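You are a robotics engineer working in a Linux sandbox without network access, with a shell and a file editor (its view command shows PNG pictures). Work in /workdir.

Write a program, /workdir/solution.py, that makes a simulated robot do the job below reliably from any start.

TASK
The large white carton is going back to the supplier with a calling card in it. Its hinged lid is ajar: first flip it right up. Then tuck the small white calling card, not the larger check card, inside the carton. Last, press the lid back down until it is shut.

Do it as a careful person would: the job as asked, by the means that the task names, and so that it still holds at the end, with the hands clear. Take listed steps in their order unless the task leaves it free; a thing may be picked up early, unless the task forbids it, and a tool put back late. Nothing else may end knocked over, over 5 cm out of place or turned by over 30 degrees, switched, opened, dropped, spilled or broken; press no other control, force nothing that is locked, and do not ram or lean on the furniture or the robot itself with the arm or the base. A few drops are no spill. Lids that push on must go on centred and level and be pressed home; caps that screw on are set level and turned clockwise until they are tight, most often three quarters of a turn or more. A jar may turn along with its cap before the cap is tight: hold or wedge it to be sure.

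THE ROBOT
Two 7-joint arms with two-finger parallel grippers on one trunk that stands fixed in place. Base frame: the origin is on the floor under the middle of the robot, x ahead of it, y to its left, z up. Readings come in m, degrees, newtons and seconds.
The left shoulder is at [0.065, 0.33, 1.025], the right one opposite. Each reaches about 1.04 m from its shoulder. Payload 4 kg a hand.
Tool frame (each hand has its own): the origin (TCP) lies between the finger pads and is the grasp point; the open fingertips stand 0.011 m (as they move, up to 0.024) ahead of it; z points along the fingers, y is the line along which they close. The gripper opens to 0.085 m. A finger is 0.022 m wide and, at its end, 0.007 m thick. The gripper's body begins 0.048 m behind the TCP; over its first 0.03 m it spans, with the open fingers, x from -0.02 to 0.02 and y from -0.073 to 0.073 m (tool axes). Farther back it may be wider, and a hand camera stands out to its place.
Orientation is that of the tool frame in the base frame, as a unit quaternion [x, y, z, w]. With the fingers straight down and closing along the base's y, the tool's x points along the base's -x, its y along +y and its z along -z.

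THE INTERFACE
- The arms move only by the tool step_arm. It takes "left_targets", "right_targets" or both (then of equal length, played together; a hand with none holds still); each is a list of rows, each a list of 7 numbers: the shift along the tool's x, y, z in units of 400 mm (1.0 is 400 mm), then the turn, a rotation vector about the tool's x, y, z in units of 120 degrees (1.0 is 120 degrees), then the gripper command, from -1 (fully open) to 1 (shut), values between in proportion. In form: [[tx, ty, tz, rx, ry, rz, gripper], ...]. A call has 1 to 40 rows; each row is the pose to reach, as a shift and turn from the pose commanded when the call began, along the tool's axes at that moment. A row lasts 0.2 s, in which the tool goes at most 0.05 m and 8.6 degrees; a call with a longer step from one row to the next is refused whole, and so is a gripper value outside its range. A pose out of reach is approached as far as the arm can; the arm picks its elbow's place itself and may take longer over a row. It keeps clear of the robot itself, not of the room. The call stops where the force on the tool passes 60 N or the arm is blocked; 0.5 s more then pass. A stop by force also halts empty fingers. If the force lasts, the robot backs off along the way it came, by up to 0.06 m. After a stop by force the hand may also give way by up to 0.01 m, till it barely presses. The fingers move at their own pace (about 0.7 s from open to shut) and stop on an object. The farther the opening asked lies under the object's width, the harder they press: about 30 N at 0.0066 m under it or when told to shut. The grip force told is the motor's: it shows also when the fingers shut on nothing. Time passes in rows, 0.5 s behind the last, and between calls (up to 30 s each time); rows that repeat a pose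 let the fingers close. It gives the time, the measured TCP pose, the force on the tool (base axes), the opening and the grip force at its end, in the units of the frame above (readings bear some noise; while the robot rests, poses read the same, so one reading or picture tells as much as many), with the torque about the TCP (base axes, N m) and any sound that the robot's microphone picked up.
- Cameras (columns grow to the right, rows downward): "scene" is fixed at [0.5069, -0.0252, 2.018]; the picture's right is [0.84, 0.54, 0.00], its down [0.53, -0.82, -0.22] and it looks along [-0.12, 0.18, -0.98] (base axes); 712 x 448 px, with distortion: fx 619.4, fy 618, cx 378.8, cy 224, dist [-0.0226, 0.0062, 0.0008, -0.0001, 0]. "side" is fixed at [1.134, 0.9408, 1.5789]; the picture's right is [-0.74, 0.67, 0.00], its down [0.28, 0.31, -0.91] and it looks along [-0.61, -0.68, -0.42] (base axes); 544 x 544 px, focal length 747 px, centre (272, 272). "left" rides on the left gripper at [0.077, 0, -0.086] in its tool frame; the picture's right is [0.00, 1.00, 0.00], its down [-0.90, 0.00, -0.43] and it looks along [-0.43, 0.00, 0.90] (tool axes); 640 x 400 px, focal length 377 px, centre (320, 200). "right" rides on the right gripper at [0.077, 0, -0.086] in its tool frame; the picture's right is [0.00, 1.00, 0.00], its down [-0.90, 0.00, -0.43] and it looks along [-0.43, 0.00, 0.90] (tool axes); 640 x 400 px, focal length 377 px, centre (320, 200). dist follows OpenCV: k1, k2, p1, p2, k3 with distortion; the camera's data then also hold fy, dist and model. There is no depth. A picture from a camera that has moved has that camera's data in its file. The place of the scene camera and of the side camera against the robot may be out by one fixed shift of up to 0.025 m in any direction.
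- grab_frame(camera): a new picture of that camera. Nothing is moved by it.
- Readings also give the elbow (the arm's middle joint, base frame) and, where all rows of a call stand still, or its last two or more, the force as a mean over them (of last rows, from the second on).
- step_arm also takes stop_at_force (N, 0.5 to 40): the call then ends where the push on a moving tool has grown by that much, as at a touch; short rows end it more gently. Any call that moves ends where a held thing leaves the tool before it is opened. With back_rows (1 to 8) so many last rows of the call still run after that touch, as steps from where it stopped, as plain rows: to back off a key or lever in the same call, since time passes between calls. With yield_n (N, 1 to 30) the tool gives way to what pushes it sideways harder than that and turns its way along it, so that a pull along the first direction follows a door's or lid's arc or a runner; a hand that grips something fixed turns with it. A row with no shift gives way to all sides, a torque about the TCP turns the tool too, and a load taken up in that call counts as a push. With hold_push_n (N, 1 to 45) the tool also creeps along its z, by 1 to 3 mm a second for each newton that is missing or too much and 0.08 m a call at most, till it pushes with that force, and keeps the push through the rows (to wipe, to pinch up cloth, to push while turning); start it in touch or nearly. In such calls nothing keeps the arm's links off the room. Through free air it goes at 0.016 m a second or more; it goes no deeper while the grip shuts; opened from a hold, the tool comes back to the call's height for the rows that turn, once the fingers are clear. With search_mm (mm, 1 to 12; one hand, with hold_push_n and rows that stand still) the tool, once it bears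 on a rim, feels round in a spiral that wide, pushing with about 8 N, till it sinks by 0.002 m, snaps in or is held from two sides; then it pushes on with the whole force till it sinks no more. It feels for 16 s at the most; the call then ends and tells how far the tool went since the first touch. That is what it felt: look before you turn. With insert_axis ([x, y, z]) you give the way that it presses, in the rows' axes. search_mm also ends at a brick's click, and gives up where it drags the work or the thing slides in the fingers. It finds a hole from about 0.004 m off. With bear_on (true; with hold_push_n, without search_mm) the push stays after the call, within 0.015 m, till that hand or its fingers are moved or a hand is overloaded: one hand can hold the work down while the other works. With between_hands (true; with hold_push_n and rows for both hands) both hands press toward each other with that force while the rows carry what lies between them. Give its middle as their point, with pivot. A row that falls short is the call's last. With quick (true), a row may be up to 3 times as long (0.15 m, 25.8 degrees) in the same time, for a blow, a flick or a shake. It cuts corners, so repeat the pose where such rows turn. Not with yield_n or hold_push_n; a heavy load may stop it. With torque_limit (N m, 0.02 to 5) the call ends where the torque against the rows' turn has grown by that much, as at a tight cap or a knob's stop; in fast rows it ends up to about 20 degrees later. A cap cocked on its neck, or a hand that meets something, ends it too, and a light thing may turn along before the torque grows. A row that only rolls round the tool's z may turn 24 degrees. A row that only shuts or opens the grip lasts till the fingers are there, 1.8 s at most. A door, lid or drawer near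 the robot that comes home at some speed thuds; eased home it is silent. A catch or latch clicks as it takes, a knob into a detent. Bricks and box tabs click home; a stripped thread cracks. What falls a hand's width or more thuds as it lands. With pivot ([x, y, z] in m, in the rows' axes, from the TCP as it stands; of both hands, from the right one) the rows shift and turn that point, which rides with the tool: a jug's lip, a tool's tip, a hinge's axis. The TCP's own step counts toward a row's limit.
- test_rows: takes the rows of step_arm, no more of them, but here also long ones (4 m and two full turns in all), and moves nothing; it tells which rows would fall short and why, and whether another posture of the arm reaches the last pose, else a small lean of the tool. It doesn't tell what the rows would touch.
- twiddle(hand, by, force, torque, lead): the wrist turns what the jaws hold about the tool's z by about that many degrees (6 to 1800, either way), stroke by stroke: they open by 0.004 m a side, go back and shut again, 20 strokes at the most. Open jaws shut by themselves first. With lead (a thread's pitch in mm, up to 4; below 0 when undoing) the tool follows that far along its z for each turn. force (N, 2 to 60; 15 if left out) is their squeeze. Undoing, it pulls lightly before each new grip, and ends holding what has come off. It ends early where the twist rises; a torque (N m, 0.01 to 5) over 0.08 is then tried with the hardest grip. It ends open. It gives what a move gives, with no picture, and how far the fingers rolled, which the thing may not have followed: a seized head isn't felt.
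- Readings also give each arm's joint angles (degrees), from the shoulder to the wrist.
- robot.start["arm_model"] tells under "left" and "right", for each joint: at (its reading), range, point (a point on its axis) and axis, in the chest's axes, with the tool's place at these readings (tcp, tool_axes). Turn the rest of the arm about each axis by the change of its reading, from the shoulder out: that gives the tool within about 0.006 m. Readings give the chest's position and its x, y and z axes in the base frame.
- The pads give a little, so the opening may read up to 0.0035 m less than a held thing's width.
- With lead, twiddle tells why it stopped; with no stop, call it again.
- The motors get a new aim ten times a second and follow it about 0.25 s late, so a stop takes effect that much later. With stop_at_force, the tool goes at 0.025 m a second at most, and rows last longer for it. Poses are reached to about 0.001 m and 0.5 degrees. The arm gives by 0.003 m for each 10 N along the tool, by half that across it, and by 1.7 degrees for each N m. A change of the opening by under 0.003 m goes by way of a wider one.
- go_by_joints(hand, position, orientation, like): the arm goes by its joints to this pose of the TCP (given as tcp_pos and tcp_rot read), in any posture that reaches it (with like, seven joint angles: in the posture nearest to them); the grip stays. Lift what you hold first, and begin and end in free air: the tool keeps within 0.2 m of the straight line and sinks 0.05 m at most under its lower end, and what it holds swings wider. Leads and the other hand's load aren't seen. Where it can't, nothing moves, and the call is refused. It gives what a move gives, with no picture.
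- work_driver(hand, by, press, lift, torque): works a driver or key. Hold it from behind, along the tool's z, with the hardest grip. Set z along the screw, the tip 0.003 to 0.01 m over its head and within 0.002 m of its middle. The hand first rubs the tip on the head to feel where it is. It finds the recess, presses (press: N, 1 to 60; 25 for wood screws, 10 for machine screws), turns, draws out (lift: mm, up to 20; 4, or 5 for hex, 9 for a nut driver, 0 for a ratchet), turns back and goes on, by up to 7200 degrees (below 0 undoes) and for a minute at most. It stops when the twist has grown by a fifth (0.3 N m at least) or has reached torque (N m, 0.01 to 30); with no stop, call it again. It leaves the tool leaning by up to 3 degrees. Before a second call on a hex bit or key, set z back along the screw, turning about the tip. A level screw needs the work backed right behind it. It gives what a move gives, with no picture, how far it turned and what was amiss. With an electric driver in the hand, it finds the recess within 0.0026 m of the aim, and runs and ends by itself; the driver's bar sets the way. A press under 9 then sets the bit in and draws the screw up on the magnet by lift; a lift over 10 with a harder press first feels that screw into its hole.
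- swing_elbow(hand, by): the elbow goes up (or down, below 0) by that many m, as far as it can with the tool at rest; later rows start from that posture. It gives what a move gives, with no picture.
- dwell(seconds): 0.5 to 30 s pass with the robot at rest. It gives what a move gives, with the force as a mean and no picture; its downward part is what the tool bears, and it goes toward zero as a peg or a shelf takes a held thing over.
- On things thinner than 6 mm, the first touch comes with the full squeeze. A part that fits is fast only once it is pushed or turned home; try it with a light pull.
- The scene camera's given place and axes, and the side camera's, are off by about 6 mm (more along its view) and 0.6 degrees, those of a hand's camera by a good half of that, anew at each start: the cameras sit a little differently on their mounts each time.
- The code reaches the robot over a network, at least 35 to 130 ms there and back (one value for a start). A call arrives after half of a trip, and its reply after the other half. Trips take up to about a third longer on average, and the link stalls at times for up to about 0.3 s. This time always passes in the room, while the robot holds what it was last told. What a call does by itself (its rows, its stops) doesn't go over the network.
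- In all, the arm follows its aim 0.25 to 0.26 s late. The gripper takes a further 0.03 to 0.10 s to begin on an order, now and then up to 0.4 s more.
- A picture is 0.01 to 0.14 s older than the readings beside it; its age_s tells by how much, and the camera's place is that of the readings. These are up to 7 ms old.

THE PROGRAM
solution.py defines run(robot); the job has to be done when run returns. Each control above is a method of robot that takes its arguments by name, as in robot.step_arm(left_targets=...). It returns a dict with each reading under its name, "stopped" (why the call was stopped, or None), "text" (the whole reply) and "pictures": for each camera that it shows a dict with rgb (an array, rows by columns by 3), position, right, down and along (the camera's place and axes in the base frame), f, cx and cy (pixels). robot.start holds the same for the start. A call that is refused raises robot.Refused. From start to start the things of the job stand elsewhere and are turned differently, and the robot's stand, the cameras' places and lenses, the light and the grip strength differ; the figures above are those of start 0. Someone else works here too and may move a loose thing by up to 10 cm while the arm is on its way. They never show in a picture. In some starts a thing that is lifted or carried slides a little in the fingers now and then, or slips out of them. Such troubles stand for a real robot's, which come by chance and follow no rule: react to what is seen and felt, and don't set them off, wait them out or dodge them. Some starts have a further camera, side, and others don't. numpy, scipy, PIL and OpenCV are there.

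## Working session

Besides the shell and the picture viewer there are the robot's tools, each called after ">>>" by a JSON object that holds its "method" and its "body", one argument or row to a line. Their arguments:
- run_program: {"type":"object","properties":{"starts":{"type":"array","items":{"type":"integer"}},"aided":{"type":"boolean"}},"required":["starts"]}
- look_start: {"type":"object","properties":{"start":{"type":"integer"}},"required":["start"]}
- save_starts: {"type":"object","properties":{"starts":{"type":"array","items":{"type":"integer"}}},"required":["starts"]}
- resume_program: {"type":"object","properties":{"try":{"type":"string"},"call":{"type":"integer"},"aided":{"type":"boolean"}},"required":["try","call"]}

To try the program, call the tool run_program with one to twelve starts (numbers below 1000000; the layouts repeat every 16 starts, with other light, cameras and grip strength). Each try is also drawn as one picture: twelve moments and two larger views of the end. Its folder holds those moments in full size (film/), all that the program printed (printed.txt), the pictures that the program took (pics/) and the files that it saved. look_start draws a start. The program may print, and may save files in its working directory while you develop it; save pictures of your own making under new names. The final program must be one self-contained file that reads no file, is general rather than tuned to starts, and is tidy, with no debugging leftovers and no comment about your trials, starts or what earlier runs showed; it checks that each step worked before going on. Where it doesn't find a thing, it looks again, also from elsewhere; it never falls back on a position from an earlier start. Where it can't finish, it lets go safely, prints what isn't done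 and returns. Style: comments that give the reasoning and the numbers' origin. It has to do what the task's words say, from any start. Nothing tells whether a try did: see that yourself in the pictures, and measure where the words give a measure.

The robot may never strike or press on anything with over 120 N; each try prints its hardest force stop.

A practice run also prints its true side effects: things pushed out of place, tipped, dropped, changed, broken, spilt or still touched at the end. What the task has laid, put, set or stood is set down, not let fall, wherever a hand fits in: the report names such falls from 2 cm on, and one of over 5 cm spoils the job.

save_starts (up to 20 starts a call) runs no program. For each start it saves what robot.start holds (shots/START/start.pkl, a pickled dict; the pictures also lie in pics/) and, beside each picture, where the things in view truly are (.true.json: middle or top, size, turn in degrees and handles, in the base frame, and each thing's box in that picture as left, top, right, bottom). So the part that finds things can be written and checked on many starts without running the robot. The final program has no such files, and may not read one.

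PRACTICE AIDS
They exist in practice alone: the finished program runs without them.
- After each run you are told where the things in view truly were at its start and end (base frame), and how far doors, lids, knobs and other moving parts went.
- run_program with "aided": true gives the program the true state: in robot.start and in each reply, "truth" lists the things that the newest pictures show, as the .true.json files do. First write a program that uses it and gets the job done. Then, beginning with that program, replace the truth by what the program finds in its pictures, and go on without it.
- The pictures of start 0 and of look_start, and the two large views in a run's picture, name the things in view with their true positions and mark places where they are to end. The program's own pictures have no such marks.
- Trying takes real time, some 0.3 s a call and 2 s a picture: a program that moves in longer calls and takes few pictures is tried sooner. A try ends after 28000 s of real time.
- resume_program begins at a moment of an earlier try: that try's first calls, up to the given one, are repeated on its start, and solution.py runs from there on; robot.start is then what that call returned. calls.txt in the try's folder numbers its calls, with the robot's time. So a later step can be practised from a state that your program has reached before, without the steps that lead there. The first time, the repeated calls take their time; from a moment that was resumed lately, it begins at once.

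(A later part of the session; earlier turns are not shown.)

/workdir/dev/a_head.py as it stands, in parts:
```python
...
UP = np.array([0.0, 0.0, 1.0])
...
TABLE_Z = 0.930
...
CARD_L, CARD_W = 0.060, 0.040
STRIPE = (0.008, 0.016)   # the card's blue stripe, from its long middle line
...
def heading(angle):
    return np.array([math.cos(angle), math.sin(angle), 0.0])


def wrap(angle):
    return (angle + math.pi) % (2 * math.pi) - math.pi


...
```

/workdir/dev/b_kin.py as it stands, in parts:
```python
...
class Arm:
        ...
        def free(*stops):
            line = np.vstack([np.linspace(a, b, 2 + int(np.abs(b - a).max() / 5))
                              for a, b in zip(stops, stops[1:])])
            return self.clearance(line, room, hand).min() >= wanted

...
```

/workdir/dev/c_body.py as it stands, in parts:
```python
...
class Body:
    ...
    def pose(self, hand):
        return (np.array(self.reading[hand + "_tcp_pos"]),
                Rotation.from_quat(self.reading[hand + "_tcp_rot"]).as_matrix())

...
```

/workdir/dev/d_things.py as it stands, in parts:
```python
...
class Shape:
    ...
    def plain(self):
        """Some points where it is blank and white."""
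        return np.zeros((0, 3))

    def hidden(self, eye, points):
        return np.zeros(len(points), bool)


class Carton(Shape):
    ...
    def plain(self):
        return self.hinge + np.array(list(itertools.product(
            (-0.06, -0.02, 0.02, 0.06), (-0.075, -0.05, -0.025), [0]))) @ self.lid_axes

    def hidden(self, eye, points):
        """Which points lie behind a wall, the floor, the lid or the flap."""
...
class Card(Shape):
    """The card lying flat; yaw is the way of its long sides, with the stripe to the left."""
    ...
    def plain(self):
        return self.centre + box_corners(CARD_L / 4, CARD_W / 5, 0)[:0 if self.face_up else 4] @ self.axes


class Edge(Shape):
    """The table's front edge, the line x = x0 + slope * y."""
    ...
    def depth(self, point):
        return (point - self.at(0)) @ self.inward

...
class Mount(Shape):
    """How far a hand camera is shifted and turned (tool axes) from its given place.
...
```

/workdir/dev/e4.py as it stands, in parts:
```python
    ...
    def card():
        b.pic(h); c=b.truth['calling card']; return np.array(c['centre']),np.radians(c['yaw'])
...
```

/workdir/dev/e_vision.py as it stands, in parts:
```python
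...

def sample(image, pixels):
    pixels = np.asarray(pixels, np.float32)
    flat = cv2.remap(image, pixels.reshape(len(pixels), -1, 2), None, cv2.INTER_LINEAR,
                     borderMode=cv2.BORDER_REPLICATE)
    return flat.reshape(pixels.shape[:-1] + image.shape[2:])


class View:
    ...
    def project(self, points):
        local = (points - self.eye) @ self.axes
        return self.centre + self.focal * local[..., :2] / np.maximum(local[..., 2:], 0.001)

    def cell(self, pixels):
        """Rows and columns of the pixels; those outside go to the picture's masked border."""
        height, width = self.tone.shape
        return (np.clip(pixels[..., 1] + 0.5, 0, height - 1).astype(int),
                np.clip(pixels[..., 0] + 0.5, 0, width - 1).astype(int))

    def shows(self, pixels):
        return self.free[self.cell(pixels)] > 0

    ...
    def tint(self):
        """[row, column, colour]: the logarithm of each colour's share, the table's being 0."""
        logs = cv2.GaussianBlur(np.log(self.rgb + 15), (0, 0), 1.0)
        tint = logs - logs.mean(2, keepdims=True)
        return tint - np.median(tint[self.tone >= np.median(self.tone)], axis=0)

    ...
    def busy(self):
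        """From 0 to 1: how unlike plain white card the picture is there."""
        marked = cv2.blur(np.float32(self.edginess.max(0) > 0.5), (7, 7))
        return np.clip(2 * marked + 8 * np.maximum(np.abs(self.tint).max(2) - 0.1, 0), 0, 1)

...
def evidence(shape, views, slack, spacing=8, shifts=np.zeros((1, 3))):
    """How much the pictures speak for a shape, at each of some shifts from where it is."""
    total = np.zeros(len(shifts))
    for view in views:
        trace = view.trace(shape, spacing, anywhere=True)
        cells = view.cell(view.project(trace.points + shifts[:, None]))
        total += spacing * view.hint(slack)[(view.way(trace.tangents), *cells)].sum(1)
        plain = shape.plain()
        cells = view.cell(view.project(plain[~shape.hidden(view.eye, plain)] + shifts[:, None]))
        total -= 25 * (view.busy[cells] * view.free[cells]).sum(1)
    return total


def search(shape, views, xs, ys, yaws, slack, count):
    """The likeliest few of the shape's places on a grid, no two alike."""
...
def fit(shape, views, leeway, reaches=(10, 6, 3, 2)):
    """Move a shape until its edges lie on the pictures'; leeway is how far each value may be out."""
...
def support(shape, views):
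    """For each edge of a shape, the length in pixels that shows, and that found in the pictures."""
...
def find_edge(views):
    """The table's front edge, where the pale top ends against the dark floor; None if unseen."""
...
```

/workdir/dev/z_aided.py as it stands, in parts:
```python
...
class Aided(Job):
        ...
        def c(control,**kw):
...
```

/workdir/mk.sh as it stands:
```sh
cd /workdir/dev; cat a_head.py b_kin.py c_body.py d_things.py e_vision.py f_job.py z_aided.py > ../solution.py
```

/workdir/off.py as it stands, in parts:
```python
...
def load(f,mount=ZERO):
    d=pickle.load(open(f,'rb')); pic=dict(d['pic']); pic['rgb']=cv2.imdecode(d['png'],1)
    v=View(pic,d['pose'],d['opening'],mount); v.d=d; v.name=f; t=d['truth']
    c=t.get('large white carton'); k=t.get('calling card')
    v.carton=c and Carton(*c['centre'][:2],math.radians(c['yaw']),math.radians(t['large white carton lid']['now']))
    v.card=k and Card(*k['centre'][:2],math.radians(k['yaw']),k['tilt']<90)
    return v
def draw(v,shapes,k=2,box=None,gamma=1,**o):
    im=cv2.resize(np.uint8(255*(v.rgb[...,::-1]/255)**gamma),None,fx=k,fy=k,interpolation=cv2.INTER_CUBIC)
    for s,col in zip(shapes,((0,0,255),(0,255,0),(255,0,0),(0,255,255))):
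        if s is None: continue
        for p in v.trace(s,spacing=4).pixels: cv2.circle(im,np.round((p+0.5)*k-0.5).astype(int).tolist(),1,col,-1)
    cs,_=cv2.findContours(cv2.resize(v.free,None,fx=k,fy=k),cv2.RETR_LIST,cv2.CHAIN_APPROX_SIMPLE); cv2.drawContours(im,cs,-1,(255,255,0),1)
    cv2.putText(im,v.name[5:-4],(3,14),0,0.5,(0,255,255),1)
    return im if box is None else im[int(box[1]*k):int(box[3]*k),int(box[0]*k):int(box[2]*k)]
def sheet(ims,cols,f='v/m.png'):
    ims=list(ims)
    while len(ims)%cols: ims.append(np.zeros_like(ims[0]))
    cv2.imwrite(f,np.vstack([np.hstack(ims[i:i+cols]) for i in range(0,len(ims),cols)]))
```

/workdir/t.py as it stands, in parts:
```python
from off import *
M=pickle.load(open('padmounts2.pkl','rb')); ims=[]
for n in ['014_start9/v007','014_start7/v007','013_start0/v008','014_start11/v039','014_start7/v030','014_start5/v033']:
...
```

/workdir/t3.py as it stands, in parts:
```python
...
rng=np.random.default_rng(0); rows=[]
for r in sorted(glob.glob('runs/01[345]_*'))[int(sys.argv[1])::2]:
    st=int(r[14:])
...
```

View /workdir/v/m.png

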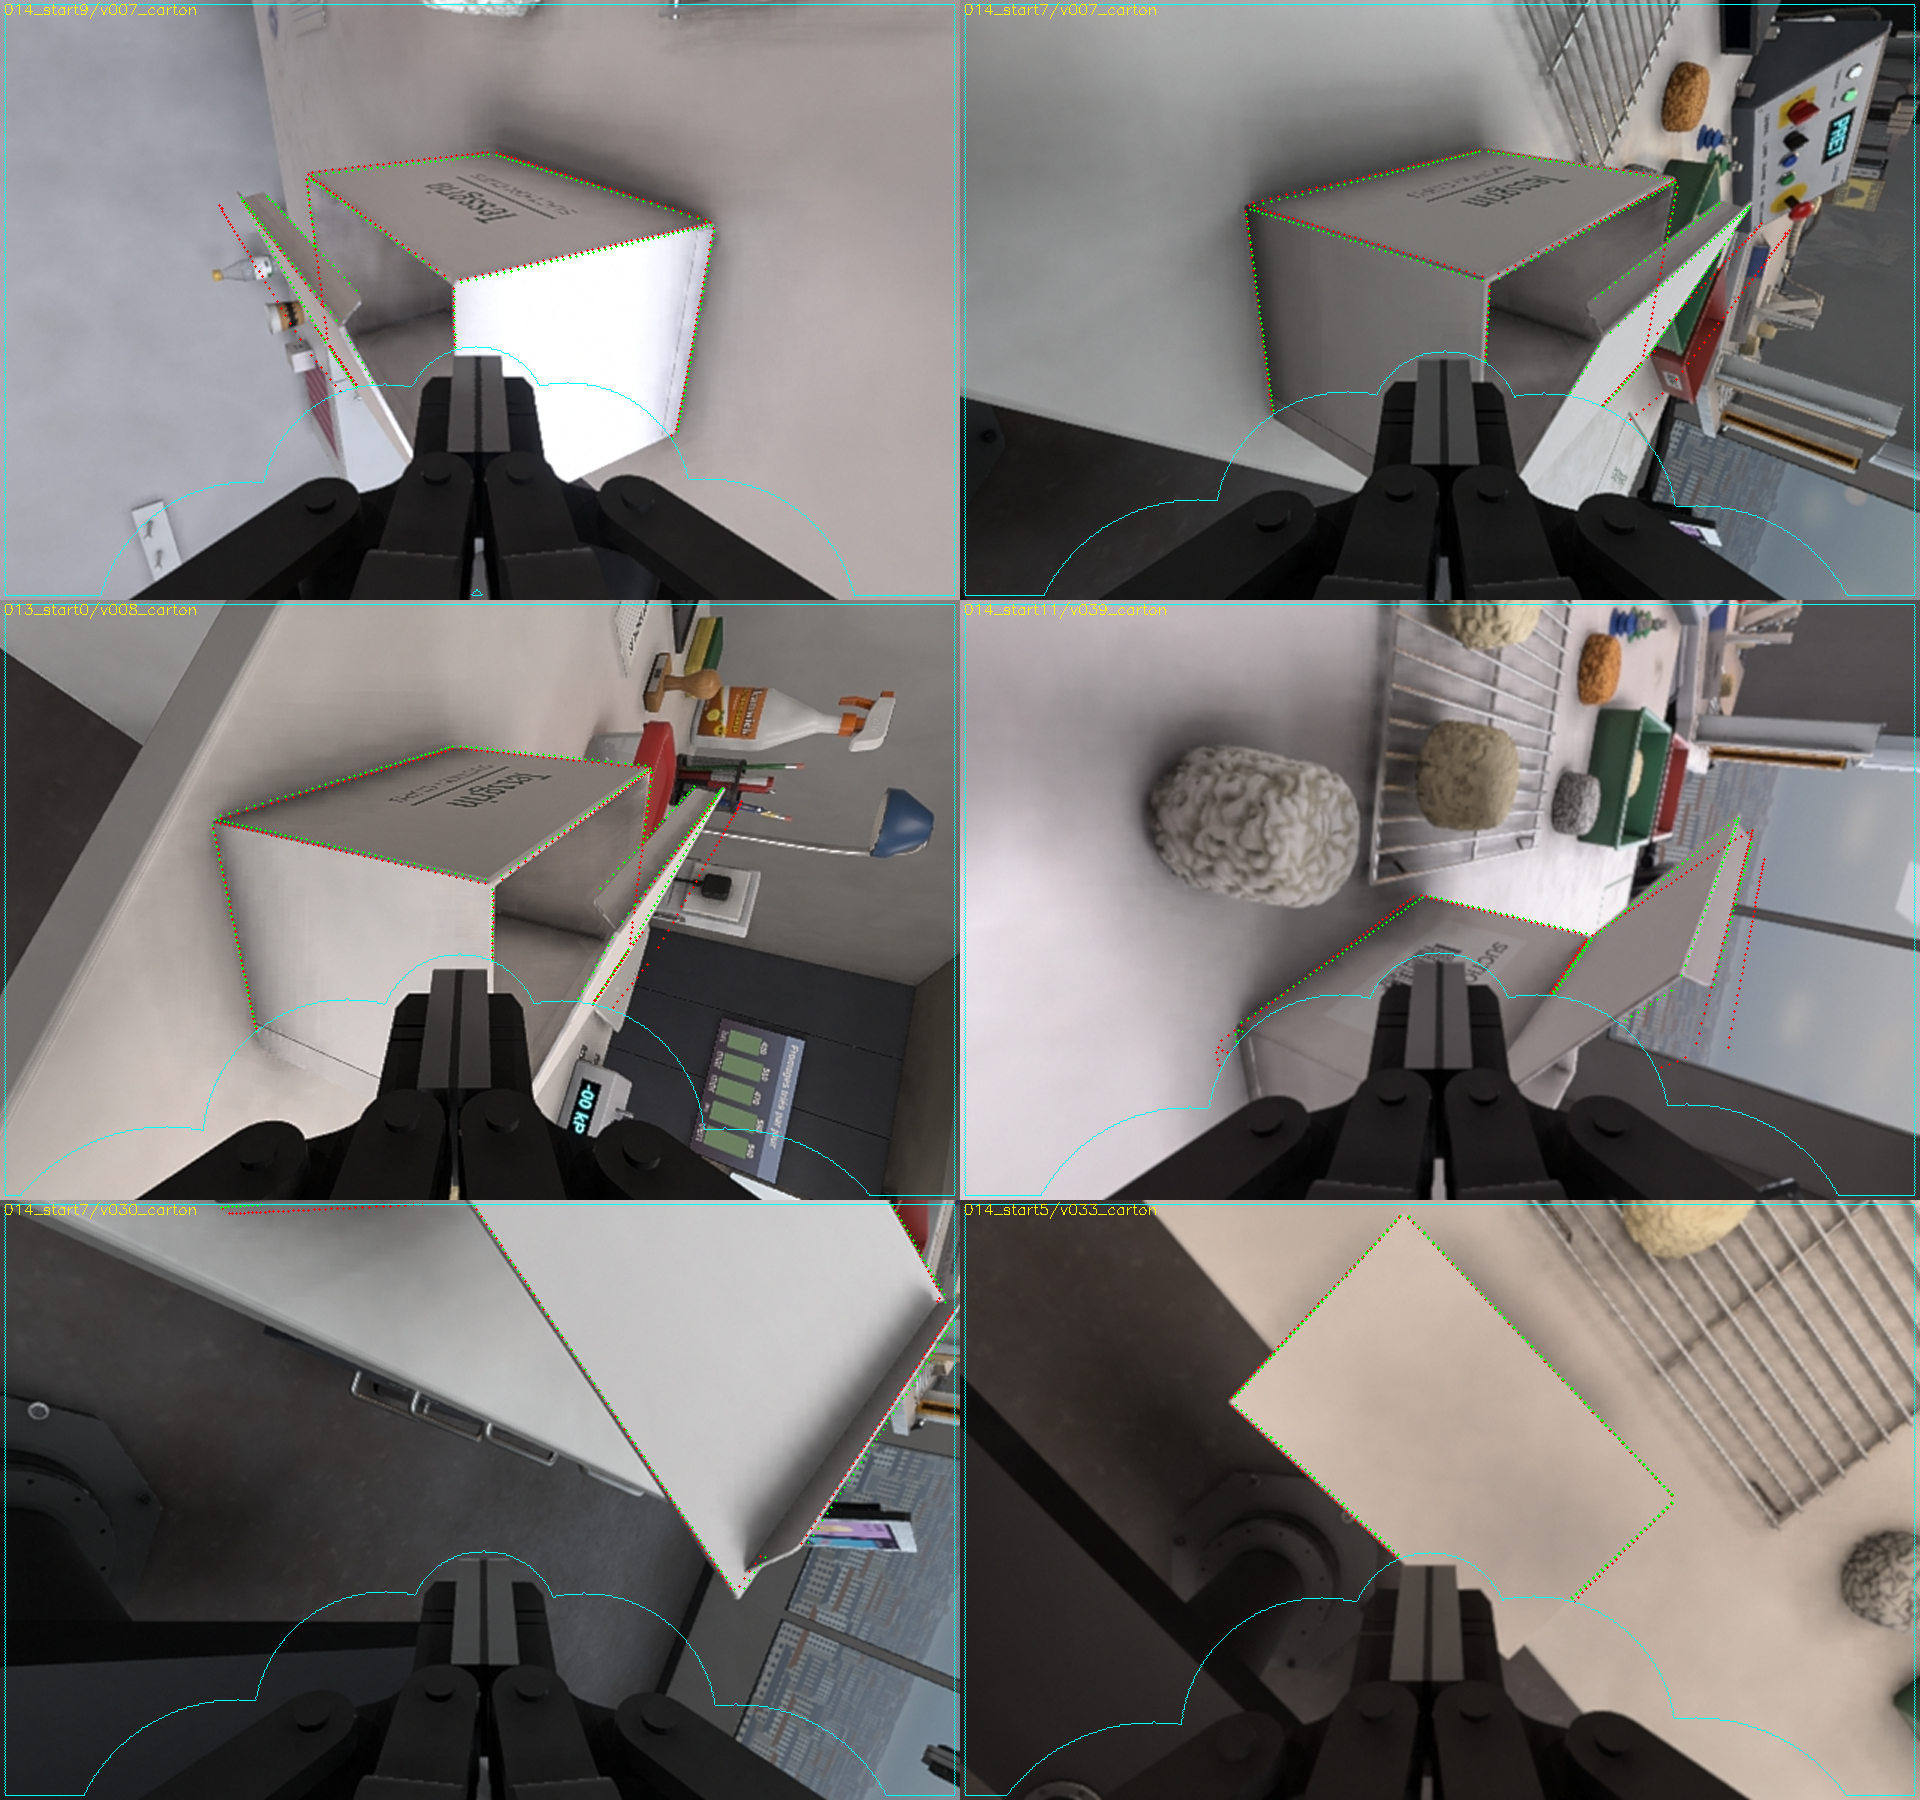

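```bash
cd /workdir; python - <<'E'
p='dev/e_vision.py'; s=open(p).read()
s=s.replace('''        plain = shape.plain()
        cells = view.cell(view.project(plain[~shape.hidden(view.eye, plain)] + shifts[:, None]))
        total -= 25 * (view.busy[cells] * view.free[cells]).sum(1)
''','''        # A face seen at a grazing angle is all edges, so it cannot be asked to look plain.
        plain, normal = shape.plain()
        sight = plain - view.eye
        plain = plain[np.abs(sight @ normal) > 0.4 * np.linalg.norm(sight, axis=1)]
        cells = view.cell(view.project(plain[~shape.hidden(view.eye, plain)] + shifts[:, None]))
        total -= 25 * (view.busy[cells] * view.free[cells]).sum(1)
''')
s+='''

def blueness(card, views):
    """How much bluer the card is along its stripe than beside it."""
    steps = [0.0]
    for view in views:
        lines = np.array([[[x, y, 0] for x in np.linspace(-0.026, 0.026, 9)]
                          for y in (np.mean(STRIPE), STRIPE[0] - 0.005, STRIPE[1] + 0.0025)])
        pixels = view.project(card.centre + lines @ card.axes)
        blue = view.tint[view.cell(pixels)] @ [-0.5, -0.5, 1]
        steps += list((blue[0] - blue[1:].mean(0))[view.shows(pixels).all(0)])
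    return np.percentile(steps, 35)


def find_card(views, edge, face_up):
    guesses = search(Card(0, 0, 0, face_up), views, edge.x0 + np.arange(0, 0.38, 0.005),
                     np.arange(-0.6, 0.6, 0.005), np.radians(np.arange(0, 360 if face_up else 180, 12)), 3, 10)
    guesses = [fit(guess, views, [0.01, 0.01, 0.2], (5, 3, 2)) for guess in guesses]
    return sorted(guesses, key=lambda guess: -evidence(guess, views, 1, 4)[0])
'''
open(p,'w').write(s)
p='dev/d_things.py'; s=open(p).read()
s=s.replace('''        """Some points where it is blank and white."""
        return np.zeros((0, 3))''','''        """Some points on a face that is blank and white, and that face's normal."""
        return np.zeros((0, 3)), UP''')
s=s.replace('''        return self.hinge + np.array(list(itertools.product(
            (-0.06, -0.02, 0.02, 0.06), (-0.075, -0.05, -0.025), [0]))) @ self.lid_axes''','''        points = itertools.product((-0.06, -0.02, 0.02, 0.06), (-0.075, -0.05, -0.025), [0])
        return self.hinge + np.array(list(points)) @ self.lid_axes, self.lid_axes[2]''')
s=s.replace("[:0 if self.face_up else 4] @ self.axes","[:0 if self.face_up else 4] @ self.axes, UP")
open(p,'w').write(s)
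E
sh mk.sh; cat > t2.py <<'E'
from off import *
M=pickle.load(open('padmounts2.pkl','rb'))
def rep(tag,vs,e):
    t=time.time(); g=find_card(vs,e,True); t=time.time()-t; c=vs[0].card
    d=(g[0].values-c.values); d[2]=wrap(d[2])
    s,f=support(g[0],vs)
    print(tag,np.r_[d[:2]*1000,np.degrees(d[2:])].round(1),'sup',round(f.sum()/s.sum(),2),int(s.sum()),[(int(evidence(x,vs,1,4)[0]),int(1000*np.linalg.norm(x.centre-c.centre)),int(1000*blueness(x,vs))) for x in g[:6]],round(t,1),flush=True)
if sys.argv[1]=='0':
  for r in ['016_start14']+[f'017_start{s}' for s in (1,3,6,15,16,18,20,21)]:
    st=int(r[9:]); vs=[]
    for hand,n in(('left',4),('right',8)):
        vs+=[load(f'runs/{r}/v00{k}_survey.pkl',Mount(*M[st,hand])) for k in (n-3,n-2)]
    rep(r,vs,find_edge(vs))
else:
  for r in sorted(glob.glob('runs/01[34]_*')):
    st=int(r[14:]); vs=[load(f'{r}/v00{k}_open.pkl',Mount(*M[st,h])) for k,h in ((1,'left'),(3,'right'))]
    rep(r[5:],vs,find_edge(vs))
E
python t2.py 0 > v/a.txt & python t2.py 1 >v/b.txt; wait; cat v/a.txt v/b.txt
```

```text
016_start14 [-0.9  0.4 -0.3] sup 0.94 700 [(304, 1, 153), (281, 4, 5), (275, 258, -3), (270, 220, -5), (262, 259, 7), (259, 230, -10)] 3.6
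017_start1 [0.2 0.7 0.1] sup 0.94 876 [(364, 0, 106), (331, 3, 9), (262, 286, 5), (262, 8, -10), (251, 285, -20), (246, 240, 4)] 3.5
017_start3 [155.8 230.5  73.6] sup 0.85 872 [(285, 278, -3), (268, 268, -1), (265, 0, 126), (265, 278, -9), (252, 267, -9), (252, 210, -1)] 3.7
017_start6 [ 0.6  0.9 -0.2] sup 0.92 624 [(262, 1, 133), (254, 350, -6), (250, 351, -2), (248, 5, 2), (239, 338, -4), (237, 340, 0)] 3.7
017_start15 [0.2 0.7 0.2] sup 0.91 828 [(330, 0, 173), (260, 222, -2), (256, 248, -3), (246, 222, -13), (243, 239, -3), (242, 199, -10)] 3.9
017_start16 [-0.9 -0.4 -0.3] sup 0.95 836 [(355, 1, 157), (279, 6, -11), (262, 242, 0), (237, 230, -5), (229, 210, -2), (216, 208, 0)] 4.1
017_start18 [ 182.7 -183.3 -167.1] sup 0.82 784 [(235, 258, 1), (234, 326, -20), (226, 261, -8), (223, 325, 0), (222, 311, -8), (219, 290, -24)] 3.5
017_start20 [ 0.  -0.7 -0.2] sup 0.92 720 [(291, 0, 145), (246, 2, 8), (242, 264, 6), (236, 315, -2), (233, 320, -15), (228, 261, 0)] 3.8
017_start21 [ 35.8 357.8  30.7] sup 0.8 848 [(252, 359, -4), (227, 301, -1), (225, 302, -6), (209, 361, -3), (197, 119, 1), (185, 431, -3)] 3.6
013_start0 [ 1.2  0.2 -0.3] sup 0.92 464 [(191, 1, 179), (182, 4, 7), (152, 174, -8), (152, 164, -1), (151, 181, -4), (146, 142, -2)] 1.8
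013_start1 [   1.     5.4 -179.6] sup 0.71 428 [(116, 5, 11), (109, 451, 7), (102, 8, 1), (92, 383, 12), (85, 387, -32), (85, 297, 0)] 1.7
013_start2 [-0.6  0.7 -0.2] sup 0.97 448 [(171, 0, 141), (150, 219, -2), (141, 271, 17), (137, 250, -3), (129, 11, -21), (128, 286, 6)] 1.7
013_start3 [-0.2  0.2  0.2] sup 0.95 464 [(193, 0, 166), (187, 3, 5), (166, 274, 0), (165, 274, -6), (151, 232, -3), (148, 299, -12)] 1.7
014_start10 [   2.5   -4.5 -179.7] sup 0.97 464 [(189, 5, 5), (189, 2, 185), (188, 2, 182), (139, 180, 0), (139, 117, 0), (132, 191, -13)] 2.0
014_start11 [0.4 0.3 0.6] sup 0.92 448 [(179, 0, 180), (151, 8, -7), (120, 181, 0), (115, 200, -2), (104, 219, 0), (103, 181, 0)] 1.8
014_start12 [-0.3 -1.  -0.5] sup 0.95 456 [(186, 1, 176), (176, 4, 3), (154, 310, 0), (147, 304, -3), (145, 202, 0), (144, 225, 0)] 2.0
014_start13 [122.5 285.4 177.8] sup 0.85 464 [(137, 310, -5), (129, 293, -7), (124, 356, -13), (123, 267, -14), (122, 310, -1), (113, 365, -15)] 1.9
014_start14 [-0.8  0.7 -0.2] sup 0.95 456 [(188, 1, 171), (169, 1, 5), (139, 273, -2), (132, 327, -8), (132, 321, -31), (125, 273, -9)] 1.8
014_start15 [0.3 0.3 0.3] sup 0.92 456 [(179, 0, 177), (126, 11, -17), (106, 120, 10), (100, 178, 12), (97, 93, -5), (88, 160, -2)] 1.8
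014_start4 [ 0.1 -0.8 -0.3] sup 0.94 452 [(178, 0, 175), (168, 4, 6), (114, 32, -5), (105, 214, 0), (103, 382, -18), (99, 383, -7)] 1.8
014_start5 [160.6 239.4  29.5] sup 0.9 448 [(142, 288, 5), (134, 269, 0), (132, 264, 0), (129, 366, 0), (128, 242, -1), (126, 288, -22)] 1.9
014_start6 [ 95.5 390.8 -71. ] sup 0.87 464 [(135, 402, 0), (113, 403, -2), (108, 401, -11), (108, 263, -7), (99, 228, -9), (99, 341, 0)] 2.0
014_start7 [ -4.3   1.2 178.9] sup 0.97 408 [(164, 4, 4), (160, 0, 187), (142, 302, -4), (136, 146, -3), (125, 276, 1), (120, 302, -1)] 2.3
014_start8 [  73.3  392.3 -161.9] sup 0.84 448 [(131, 399, -2), (117, 434, -1), (116, 315, 1), (115, 402, -3), (115, 344, -4), (114, 399, -5)] 1.9
014_start9 [ 1.6  0.5 -0.8] sup 0.92 464 [(188, 1, 181), (152, 12, -11), (149, 130, -7), (148, 9, -11), (145, 146, -8), (144, 94, 0)] 1.8
```

```bash
cd /workdir; python - <<'E'
p='dev/e_vision.py'; s=open(p).read()
i=s.index("def blueness(")
s=s[:i]+'''def stripes(view):
    """Guesses of the card from the blue bars in a picture that could be its stripe."""
    count, labels = cv2.connectedComponents(np.uint8(view.tint @ BLUE > 0.065) * view.free)
    for label in np.flatnonzero(np.bincount(labels.ravel())[1:] > 25) + 1:
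        points = np.float32(view.on_table(np.argwhere(labels == label)[:, ::-1]))[:, :2]
        middle, size, degrees = cv2.minAreaRect(points * 1000)
        length, width = max(size) / 1000, min(size) / 1000
        if 0.02 < length < CARD_L + 0.015 and 0.003 < width < 0.016:
            yaw = math.radians(degrees + 90 * (size[1] > size[0]))
            # A short bar may be one end of a stripe that is partly hidden.
            missing = (CARD_L - length) / 2
            for way, slip in itertools.product((yaw, yaw + math.pi), (-missing, missing) if missing > 0.004 else [0]):
                shift = slip * heading(way) - np.mean(STRIPE) * heading(way + math.pi / 2)
                yield Card(*(np.array(middle) / 1000 + shift[:2]), way)


def blueness(card, views):
    """How much bluer the card is along its stripe than beside it, in the view that shows it best."""
    lines = np.array([[[x, y, 0] for x in np.linspace(-0.026, 0.026, 9)]
                      for y in (np.mean(STRIPE), STRIPE[0] - 0.005, STRIPE[1] + 0.0025)])
    steps = [0.0]
    for view in views:
        pixels = view.project(card.centre + lines @ card.axes)
        blue, seen = view.tint[view.cell(pixels)] @ BLUE, view.shows(pixels).all(0)
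        if seen.sum() >= 5:
            steps.append(np.percentile((blue[0] - blue[1:].mean(0))[seen], 25))
    return max(steps)


def striped_card(views, edge):
    """The card lying face up on the front of the table; None if unseen."""
    cards = [fit(guess, views, [0.005, 0.005, 0.1], (5, 3, 2)) for view in views for guess in stripes(view)
             if -0.01 < edge.depth(guess.centre) < 0.45 and abs(guess.centre[1]) < 0.8]
    cards = [card for card in cards if blueness(card, views) > 0.05]
    return sorted(cards, key=lambda card: -evidence(card, views, 1, 4)[0])
'''
s=s.replace('''    def cell(self, pixels):''','''    def on_table(self, pixels):
        """Where the pixels' rays meet the table's plane; far off for those that rise."""
        rays = np.column_stack([(pixels - self.centre) / self.focal, np.ones(len(pixels))]) @ self.axes.T
        return self.eye + rays * (TABLE_Z - self.eye[2]) / np.minimum(rays[:, 2:], -0.001)

    def cell(self, pixels):''')
s=s.replace('''def sample(image''','''BLUE = np.array([-0.5, -0.5, 1.0], np.float32)


def sample(image''')
open(p,'w').write(s)
E
sh mk.sh; cat > t2.py <<'E'
from off import *
M=pickle.load(open('padmounts2.pkl','rb'))
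def rep(tag,vs,e,quiet=False):
    t=time.time(); g=striped_card(vs,e); t=time.time()-t; c=vs[0].card
    if not g: print(tag,'NONE',c.face_up,[int(x.sum()) for x in support(c,vs)],round(t,1)); return
    d=(g[0].values-c.values); d[2]=wrap(d[2])
    s,f=support(g[0],vs); d=np.r_[d[:2]*1000,np.degrees(d[2:])].round(1); D.append(np.r_[d,f.sum()/s.sum(),blueness(g[0],vs)*100,t])
    if not quiet or np.abs(d).max()>1.8 or f.sum()/s.sum()<0.75: print(tag,d,'sup',round(f.sum()/s.sum(),2),int(s.sum()),[(int(evidence(x,vs,1,4)[0]),int(1000*np.linalg.norm(x.centre-c.centre)),int(1000*blueness(x,vs))) for x in g[:6]],round(t,1),flush=True)
D=[]
if sys.argv[1]=='0':
  for r in ['016_start14']+[f'017_start{s}' for s in (1,3,6,15,16,18,20,21)]:
    st=int(r[9:]); vs=[]
    for hand,n in(('left',4),('right',8)):
        vs+=[load(f'runs/{r}/v00{k}_survey.pkl',Mount(*M[st,hand])) for k in (n-3,n-2)]
    rep(r,vs,find_edge(vs),True)
  for r in sorted(glob.glob('runs/01[34]_*')):
    st=int(r[14:]); vs=[load(f'{r}/v00{k}_open.pkl',Mount(*M[st,h])) for k,h in ((1,'left'),(3,'right'))]
    rep(r[5:],vs,find_edge(vs),True)
else:
  for r in sorted(glob.glob('runs/01[345]_*')):
    st=int(r[14:])
    for f in sorted(glob.glob(r+'/v*_card.pkl')):
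        d=pickle.load(open(f,'rb')); v=load(f,Mount(*M[st,d['hand']])); rep(f[5:-9],[v],Edge(0.40,0),True)
print(len(D)); print(np.percentile(np.abs(D),[1,10,50,90,99],axis=0))
E
python t2.py 0 > v/a.txt & python t2.py 1 >v/b.txt; wait; cat v/a.txt v/b.txt
```

```text
017_start21 [-95.4 418.4 -74.7] sup 0.45 644 [(41, 429, 50), (30, 432, 52), (-84, 140, 55)] 1.0
014_start10 [ 2.3 -0.3  0.3] sup 0.93 464 [(188, 2, 182), (188, 2, 182), (88, 23, 194), (76, 24, 195)] 0.3
25
[[  0.024   0.124   0.024   0.552   5.764   0.321]
 [  0.2     0.24    0.1     0.905  15.458   0.327]
 [  0.6     0.6     0.3     0.923  18.67    0.356]
 [  1.66    0.96    0.72    0.961  20.      0.721]
 [ 73.056 318.32   57.012   0.973  20.219   0.924]]
013_start1/v010 NONE True [560, 544] 0.0
013_start1/v011 NONE True [468, 468] 0.0
013_start1/v012 NONE True [600, 576] 0.0
013_start2/v013 NONE True [532, 524] 0.0
014_start11/v013 [ 3.3 -0.7  0. ] sup 0.91 480 [(196, 3, 211), (69, 24, 216)] 0.2
014_start12/v011 [-151.8 -104.5   77.8] sup 0.52 692 [(75, 184, 77), (46, 169, 84)] 0.2
014_start13/v014 [2.8 0.1 0.4] sup 0.97 388 [(179, 2, 189), (64, 25, 202)] 0.2
014_start13/v018 NONE False [380, 380] 0.0
014_start13/v019 NONE False [284, 272] 0.0
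014_start13/v020 NONE False [284, 284] 0.0
014_start13/v021 NONE False [268, 268] 0.0
014_start13/v022 NONE False [268, 268] 0.0
014_start13/v023 NONE False [272, 272] 0.0
014_start14/v011 NONE True [0, 0] 0.0
014_start14/v021 NONE False [0, 0] 0.0
014_start14/v022 NONE False [352, 348] 0.0
014_start14/v023 NONE False [316, 316] 0.0
014_start14/v024 NONE False [356, 356] 0.0
014_start14/v025 NONE False [352, 352] 0.0
014_start14/v026 NONE False [264, 264] 0.0
014_start5/v014 [1.3 2.2 0.8] sup 0.98 408 [(193, 2, 187), (67, 26, 202)] 0.2
014_start8/v011 NONE True [200, 192] 0.0
014_start8/v013 [ 2.9 -2.  -0. ] sup 0.87 512 [(203, 3, 207), (86, 24, 211)] 0.2
014_start9/v013 NONE True [528, 520] 0.0
014_start9/v014 NONE True [484, 480] 0.0
014_start9/v015 NONE True [476, 468] 0.0
015_start9/v013 NONE True [532, 524] 0.0
015_start9/v014 NONE True [476, 472] 0.0
015_start9/v015 NONE True [468, 464] 0.0
95
[[ 0.     0.     0.     0.846 17.878  0.152]
 [ 0.1    0.1    0.     0.97  19.997  0.158]
 [ 0.7    0.6    0.2    0.981 21.428  0.171]
 [ 1.3    1.2    0.5    0.991 21.874  0.194]
 [12.21   8.338  5.42   1.    23.253  0.273]]
```

```bash
cd /workdir; cat > t.py <<'E'
from off import *
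M=pickle.load(open('padmounts2.pkl','rb')); ims=[]
for n in ['013_start1/v010','013_start2/v013','014_start9/v013','014_start12/v011','017_start21/v006','017_start21/v001']:
    f=glob.glob('runs/'+n+'_*.pkl')[0]; d=pickle.load(open(f,'rb')); v=load(f,Mount(*M[int(n[9:-5]),d['hand']]))
    print(n,blueness(v.card,[v]),len(list(stripes(v))))
    ims+=[draw(v,[],k=0.75),cv2.resize(cv2.cvtColor(np.uint8(np.clip(128+(v.tint@BLUE)*500,0,255)),cv2.COLOR_GRAY2BGR),None,fx=.75,fy=.75)]
sheet(ims,4)
E
python t.py
```

```text
013_start1/v010 0.15390569 2
013_start2/v013 0.18711555 8
014_start9/v013 0.21903706 0
014_start12/v011 0.0 6
017_start21/v006 0.10673392 12
017_start21/v001 0.07882488 4
```

View /workdir/v/m.png

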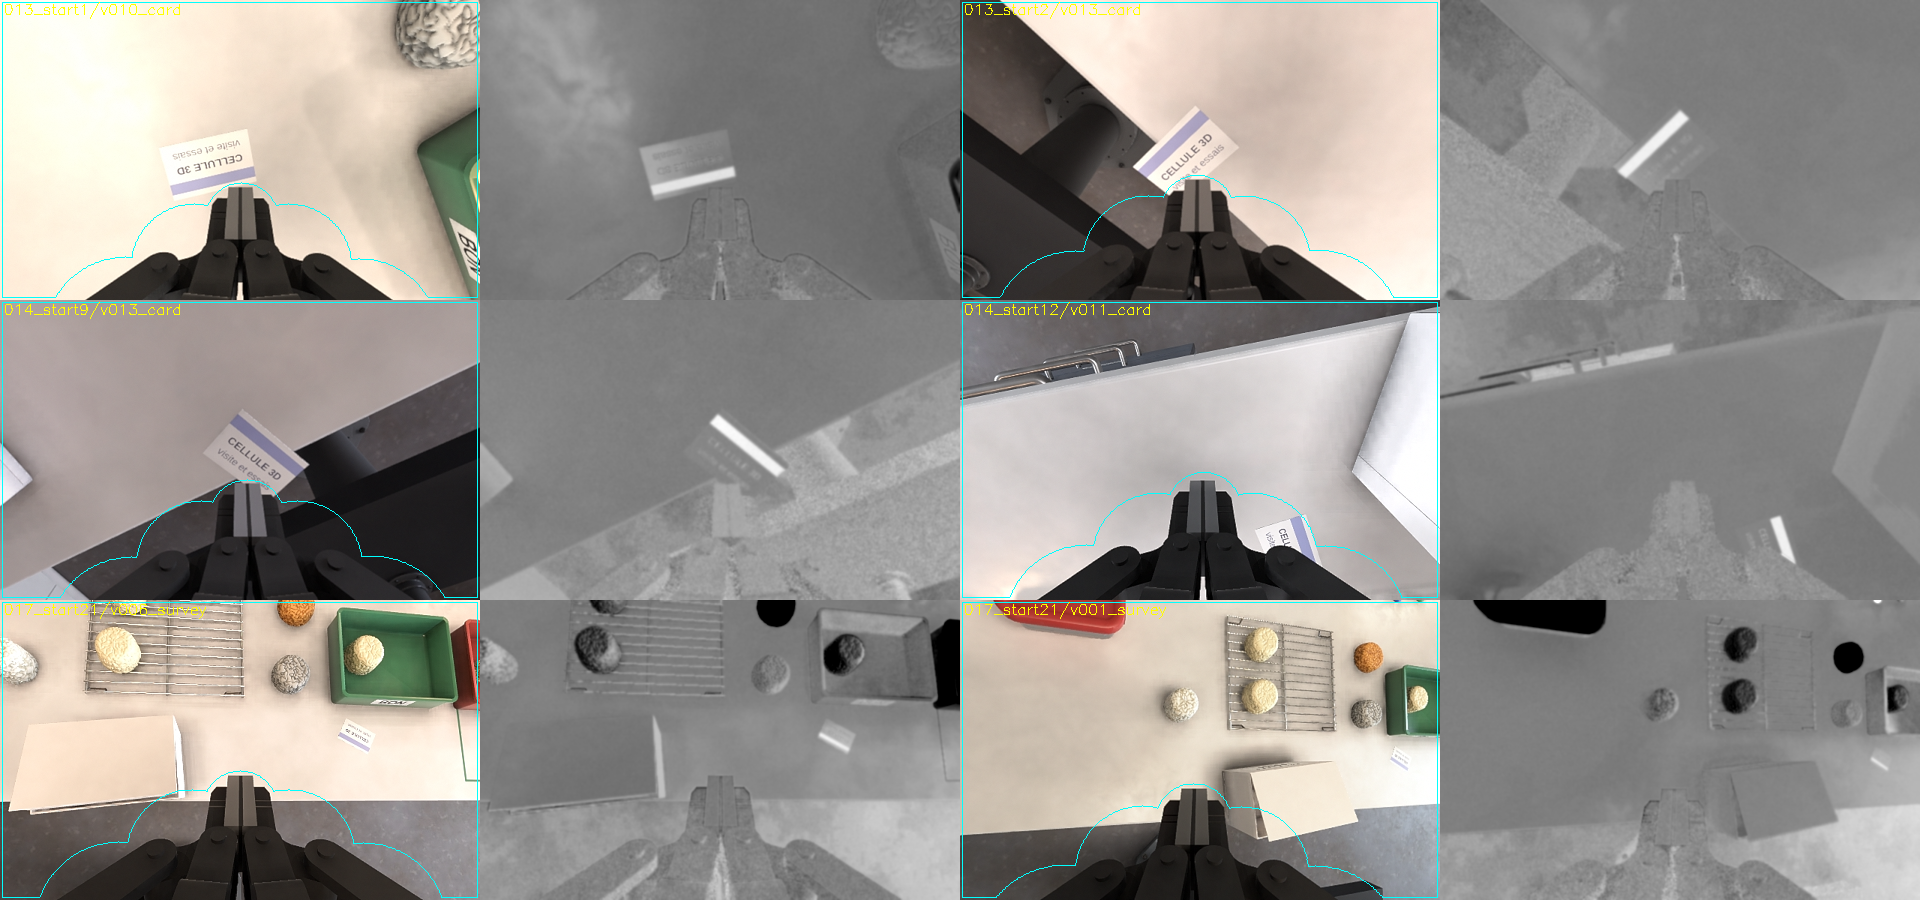

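```bash
cd /workdir; python - <<'E'
p='dev/e_vision.py'; s=open(p).read()
i=s.index("def stripes("); j=s.index("def blueness(")
s=s[:i]+'''def stripes(view):
    """Guesses of the card from the blue bars in a picture that could be its stripe."""
    blue = view.tint @ BLUE * view.free
    # The stripe is 0.1 to 0.2 bluer than the card, which itself differs with the light.
    for level in (0.06, 0.1, 0.14, 0.18, 0.23):
        labels = cv2.connectedComponents(np.uint8(blue > level))[1]
        areas = np.bincount(labels.ravel())
        for label in np.flatnonzero((areas > 25) & (areas < 5000)):
            points = view.on_table(np.argwhere(labels == label)[:, ::-1])[:, :2]
            middle, size, degrees = cv2.minAreaRect(np.float32(points))
            if 0.025 < max(size) < CARD_L + 0.012 and 0.003 < min(size) < 0.014:
                yaw = math.radians(degrees + 90 * (size[1] > size[0]))
                # A short bar may be either end of a stripe that is partly hidden.
                for way, end in itertools.product((yaw, yaw + math.pi), (-1, 1)):
                    shift = (end * (CARD_L - max(size)) / 2 * heading(way)
                             - np.mean(STRIPE) * heading(way + math.pi / 2))
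                    yield Card(*(middle + shift[:2]), way)


'''+s[j:]
i=s.index("def striped_card(")
s=s[:i]+'''def best_card(guesses, views):
    """The best of the guesses, fitted, if the pictures show its outline; else None."""
    guesses = sorted(guesses, key=lambda card: -evidence(card, views, 3, 4)[0])[:6]
    cards = [fit(guess, views, [0.005, 0.005, 0.1], (5, 3, 2)) for guess in guesses]
    for card in sorted(cards, key=lambda card: -evidence(card, views, 1, 4)[0]):
        shown, found = support(card, views)
        sides = ((found > 0.5 * shown) & (found >= 12))[:4].sum()
        if card.face_up and sides >= 2 and found.sum() > 0.7 * shown.sum() and blueness(card, views) > 0.06:
            return card
        if not card.face_up and sides >= 3 and found.sum() > 0.8 * shown.sum():
            return card
    return None


def striped_card(views, edge):
    """The card lying face up on the front of the table; None if unseen."""
    return best_card([guess for view in views for guess in stripes(view)
                      if -0.01 < edge.depth(guess.centre) < 0.45 and abs(guess.centre[1]) < 0.8
                      and blueness(guess, [view]) > 0.04], views)


def blank_card(views, centre, reach):
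    """The card lying face down within reach of a place; None if unseen."""
    xs, ys = (c + np.arange(-r, r + 0.001, 0.004) for c, r in zip(centre, reach))
    return best_card(search(Card(0, 0, 0, False), views, xs, ys, np.radians(np.arange(0, 180, 9)), 4, 12), views)
'''
open(p,'w').write(s)
E
sh mk.sh; cat > t2.py <<'E'
from off import *
M=pickle.load(open('padmounts2.pkl','rb'))
def rep(tag,vs,e,quiet=False):
    t=time.time(); g=striped_card(vs,e); t=time.time()-t; c=vs[0].card
    b=blank_card(vs,c.centre,(0.15,0.15) if len(vs)==1 else (0.2,0.4))
    if b is not None and (np.linalg.norm(b.centre-c.centre)>0.003 or not c.face_up): print(tag,'blank',(b.values-c.values)*[1000,1000,57.3],support(b,vs),evidence(b,vs,1,4))
    if not g: print(tag,'NONE',c.face_up,[int(x.sum()) for x in support(c,vs)],round(t,1)); return
    d=(g.values-c.values); d[2]=wrap(d[2])
    s,f=support(g,vs); d=np.r_[d[:2]*1000,np.degrees(d[2:])].round(1); D.append(np.r_[d,f.sum()/s.sum(),blueness(g,vs)*100,t])
    if not quiet or np.abs(d).max()>1.8 or f.sum()/s.sum()<0.8: print(tag,d,'sup',round(f.sum()/s.sum(),2),int(s.sum()),round(t,1),flush=True)
D=[]
if sys.argv[1]=='0':
  for r in ['016_start14']+[f'017_start{s}' for s in (1,3,6,15,16,18,20,21)]:
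    st=int(r[9:]); vs=[]
    for hand,n in(('left',4),('right',8)):
        vs+=[load(f'runs/{r}/v00{k}_survey.pkl',Mount(*M[st,hand])) for k in (n-3,n-2)]
    rep(r,vs,find_edge(vs),True)
  for r in sorted(glob.glob('runs/01[34]_*')):
    st=int(r[14:]); vs=[load(f'{r}/v00{k}_open.pkl',Mount(*M[st,h])) for k,h in ((1,'left'),(3,'right'))]
    rep(r[5:],vs,find_edge(vs),True)
else:
  for r in sorted(glob.glob('runs/01[345]_*')):
    st=int(r[14:])
    for f in sorted(glob.glob(r+'/v*_card.pkl')):
        d=pickle.load(open(f,'rb')); v=load(f,Mount(*M[st,d['hand']])); rep(f[5:-9],[v],Edge(0.40,0),True)
print(len(D)); print(np.percentile(np.abs(D),[1,10,50,90,99],axis=0))
E
python t2.py 0 > v/a.txt & python t2.py 1 >v/b.txt; wait; cat v/a.txt v/b.txt
```

```text
014_start10 [ 2.3 -0.3  0.3] sup 0.93 464 0.4
25
[[ 0.024  0.124  0.     0.889  8.715  0.345]
 [ 0.2    0.24   0.1    0.906 15.458  0.354]
 [ 0.6    0.6    0.3    0.931 18.67   0.386]
 [ 1.48   0.9    0.56   0.962 20.     0.762]
 [ 2.156  1.304  0.952  0.973 20.219  0.8  ]]
013_start0/v014 blank [   1.28     3.3   -179.939] (array([68., 64., 64., 84.]), array([68., 60., 28., 84.])) [98.884]
013_start1/v016 blank [-35.181  53.953 -90.346] (array([160.,   0., 212.,  68.]), array([160.,   0., 200.,  36.])) [161.31]
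013_start3/v016 blank [-34.774 -49.095  85.114] (array([160.,  64., 208.,  44.]), array([156.,  40., 208.,   0.])) [190.342]
014_start10/v012 blank [ 0.707 -3.683 -0.17 ] (array([ 64.,  84., 116.,  28.]), array([ 20.,  84., 116.,  24.])) [27.128]
014_start11/v016 blank [ 0.807  4.006 -0.447] (array([68., 80., 60., 64.]), array([68., 80., 60., 60.])) [122.335]
014_start12/v011 NONE True [56, 56] 0.2
014_start13/v014 [2.8 0.1 0.4] sup 0.97 388 0.2
014_start13/v018 blank [ 0.733 -0.855 -0.328] (array([112.,  72., 112.,  84.]), array([112.,  72., 112.,  84.])) [235.554]
014_start13/v018 NONE False [380, 380] 0.0
014_start13/v019 NONE False [284, 272] 0.0
014_start13/v020 blank [-0.016 -0.819 -0.445] (array([ 64.,  36., 108.,  80.]), array([ 64.,  36., 108.,  80.])) [161.105]
014_start13/v020 NONE False [284, 284] 0.0
014_start13/v021 blank [-0.054 -0.516 -0.195] (array([ 76.,   8., 100.,  80.]), array([ 76.,   8., 100.,  80.])) [132.373]
014_start13/v021 NONE False [268, 268] 0.0
014_start13/v022 blank [ 1.    -0.664  0.758] (array([ 80.,   8., 104.,  80.]), array([ 80.,   8., 104.,  80.])) [124.305]
014_start13/v022 NONE False [268, 268] 0.0
014_start13/v023 blank [2.588 0.231 1.444] (array([64., 80., 56., 64.]), array([64., 80., 56., 64.])) [152.92]
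014_start13/v023 NONE False [272, 272] 0.1
014_start14/v011 NONE True [0, 0] 0.0
014_start14/v021 NONE False [0, 0] 0.0
014_start14/v022 blank [-0.334 -1.131 -0.433] (array([120.,  68., 104.,  72.]), array([120.,  68.,  96.,  72.])) [207.226]
014_start14/v022 NONE False [352, 348] 0.0
014_start14/v023 blank [  0.665  -1.226 179.502] (array([ 68.,  72., 124.,  64.]), array([ 68.,  72., 124.,  64.])) [197.976]
014_start14/v023 NONE False [316, 316] 0.0
014_start14/v024 blank [ 0.575 -1.371 -0.616] (array([120.,  68., 104.,  76.]), array([120.,  68.,  96.,  76.])) [215.419]
014_start14/v024 NONE False [356, 356] 0.0
014_start14/v025 blank [ 0.345 -0.518  0.307] (array([124.,  68.,  88.,  76.]), array([124.,  68.,  88.,  76.])) [194.894]
014_start14/v025 NONE False [352, 352] 0.0
014_start14/v026 blank [-0.946  0.909 -0.096] (array([64., 64., 56., 80.]), array([64., 64., 56., 80.])) [155.602]
014_start14/v026 NONE False [264, 264] 0.1
014_start15/v010 blank [ -3.182   2.18  180.273] (array([132.,  64., 104.,  84.]), array([132.,  60.,  48.,  84.])) [34.511]
014_start15/v016 blank [  0.194   4.871 359.53 ] (array([68., 80., 60., 64.]), array([68., 80., 60., 64.])) [124.628]
014_start5/v014 [1.3 2.2 0.8] sup 0.98 408 0.2
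014_start7/v011 blank [ -2.805   2.77  180.33 ] (array([116.,  80.,  32.,  52.]), array([116.,  76.,   0.,  48.])) [38.688]
014_start7/v016 blank [  0.949   4.004 180.257] (array([60., 64., 68., 80.]), array([60., 60., 68., 80.])) [125.853]
014_start8/v011 NONE True [200, 192] 0.2
015_start9/v011 blank [ -0.906   3.19  179.843] (array([124.,  72., 112.,  72.]), array([124.,  68., 112.,  64.])) [60.49]
104
[[ 0.     0.     0.     0.967 14.987  0.176]
 [ 0.1    0.1    0.     0.972 19.218  0.184]
 [ 0.6    0.55   0.2    0.981 21.455  0.2  ]
 [ 1.3    1.17   0.5    0.992 21.953  0.227]
 [ 1.697  1.691  0.8    1.    23.235  0.259]]
```

```bash
cd /workdir; cat > t.py <<'E'
from off import *
M=pickle.load(open('padmounts2.pkl','rb')); pos=[];neg=[]; ims=[]
def ridge(v):
    p,R=v.pose; best=0
    z=np.linspace(0.031,0.054,24)
    for y0 in np.arange(-0.0016,0.0017,0.0002):
      for sl in np.arange(-0.06,0.061,0.01):
        px=v.project(p+np.column_stack([0*z+0.019,y0+sl*(z-0.024),z])@R.T)
        a,b,c=sample(v.tone,px+np.array([[-3,0],[0,0],[3,0]])[:,None])
        r=np.minimum(b-a,b-c); d=np.minimum(a-b,c-b)
        best=max(best,np.percentile(np.maximum(r,d),40))
    return best
for r in sorted(glob.glob('runs/01[345]_*')):
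    st=int(r[14:]); row=[]
    for f in sorted(glob.glob(r+'/v*.pkl'))[4:]:
        d=pickle.load(open(f,'rb'))
        if d['opening']>0 or d['tag'] in('npinched','nfloor','nmouth','nheld','npressed'): continue
        k=d['truth']['calling card']; held=np.linalg.norm(k['centre']-d['pose'][0]-0.03*d['pose'][1][:,2])<0.012
        v=load(f,Mount(*M[st,d['hand']])); s=ridge(v)
        if held:
            row.append((d['tag'],int(s*1000))); u=v.project(v.pose[0]+0.04*v.pose[1][:,2]+0.02*v.pose[1][:,0]).astype(int)
            if d['tag']!='carton': ims.append(cv2.resize(np.uint8(v.rgb[u[1]-60:u[1]+60,u[0]-40:u[0]+40,::-1]),None,fx=2,fy=2))
        else: neg.append(int(s*1000))
    print(r[5:],row)
print(np.percentile(neg,[50,75,90,95,99,100])); sheet(ims,12)
E
python t.py
```

```text
013_start0 [('nlifted', 107), ('carton', 55), ('nover', 43), ('carton', 51)]
013_start1 [('nlifted', 123), ('carton', 152), ('nover', 138), ('carton', 144)]
013_start2 [('nlifted', 85), ('carton', 186), ('nover', 51), ('carton', 49)]
013_start3 [('nlifted', 200), ('carton', 167), ('nover', 637), ('carton', 632)]
014_start10 [('nlifted', 177), ('carton', 188), ('nover', 356), ('carton', 359)]
014_start11 [('nlifted', 543), ('nlifted', 545), ('carton', 20), ('nover', 98), ('carton', 100)]
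014_start12 []
014_start13 [('nlifted', 340), ('nlifted', 188), ('carton', 693), ('nover', 440), ('carton', 453)]
014_start14 [('nlifted', 407), ('carton', 204), ('nlifted', 16), ('carton', 105), ('nover', 188), ('carton', 201)]
014_start15 [('nlifted', 185), ('carton', 27), ('nover', 362), ('carton', 379)]
014_start4 [('nlifted', 366), ('carton', 53), ('nover', 81), ('carton', 86)]
014_start5 [('nlifted', 261), ('carton', 115), ('nover', 351), ('carton', 334)]
014_start6 [('nlifted', 262), ('carton', 169), ('nover', 211), ('carton', 214)]
014_start7 [('nlifted', 621), ('carton', 112), ('nover', 164), ('carton', 172)]
014_start8 []
014_start9 []
015_start9 [('nlifted', 319), ('carton', 132), ('nover', 325), ('carton', 322)]
[  0.     3.    31.    47.05 114.83 605.  ]
```

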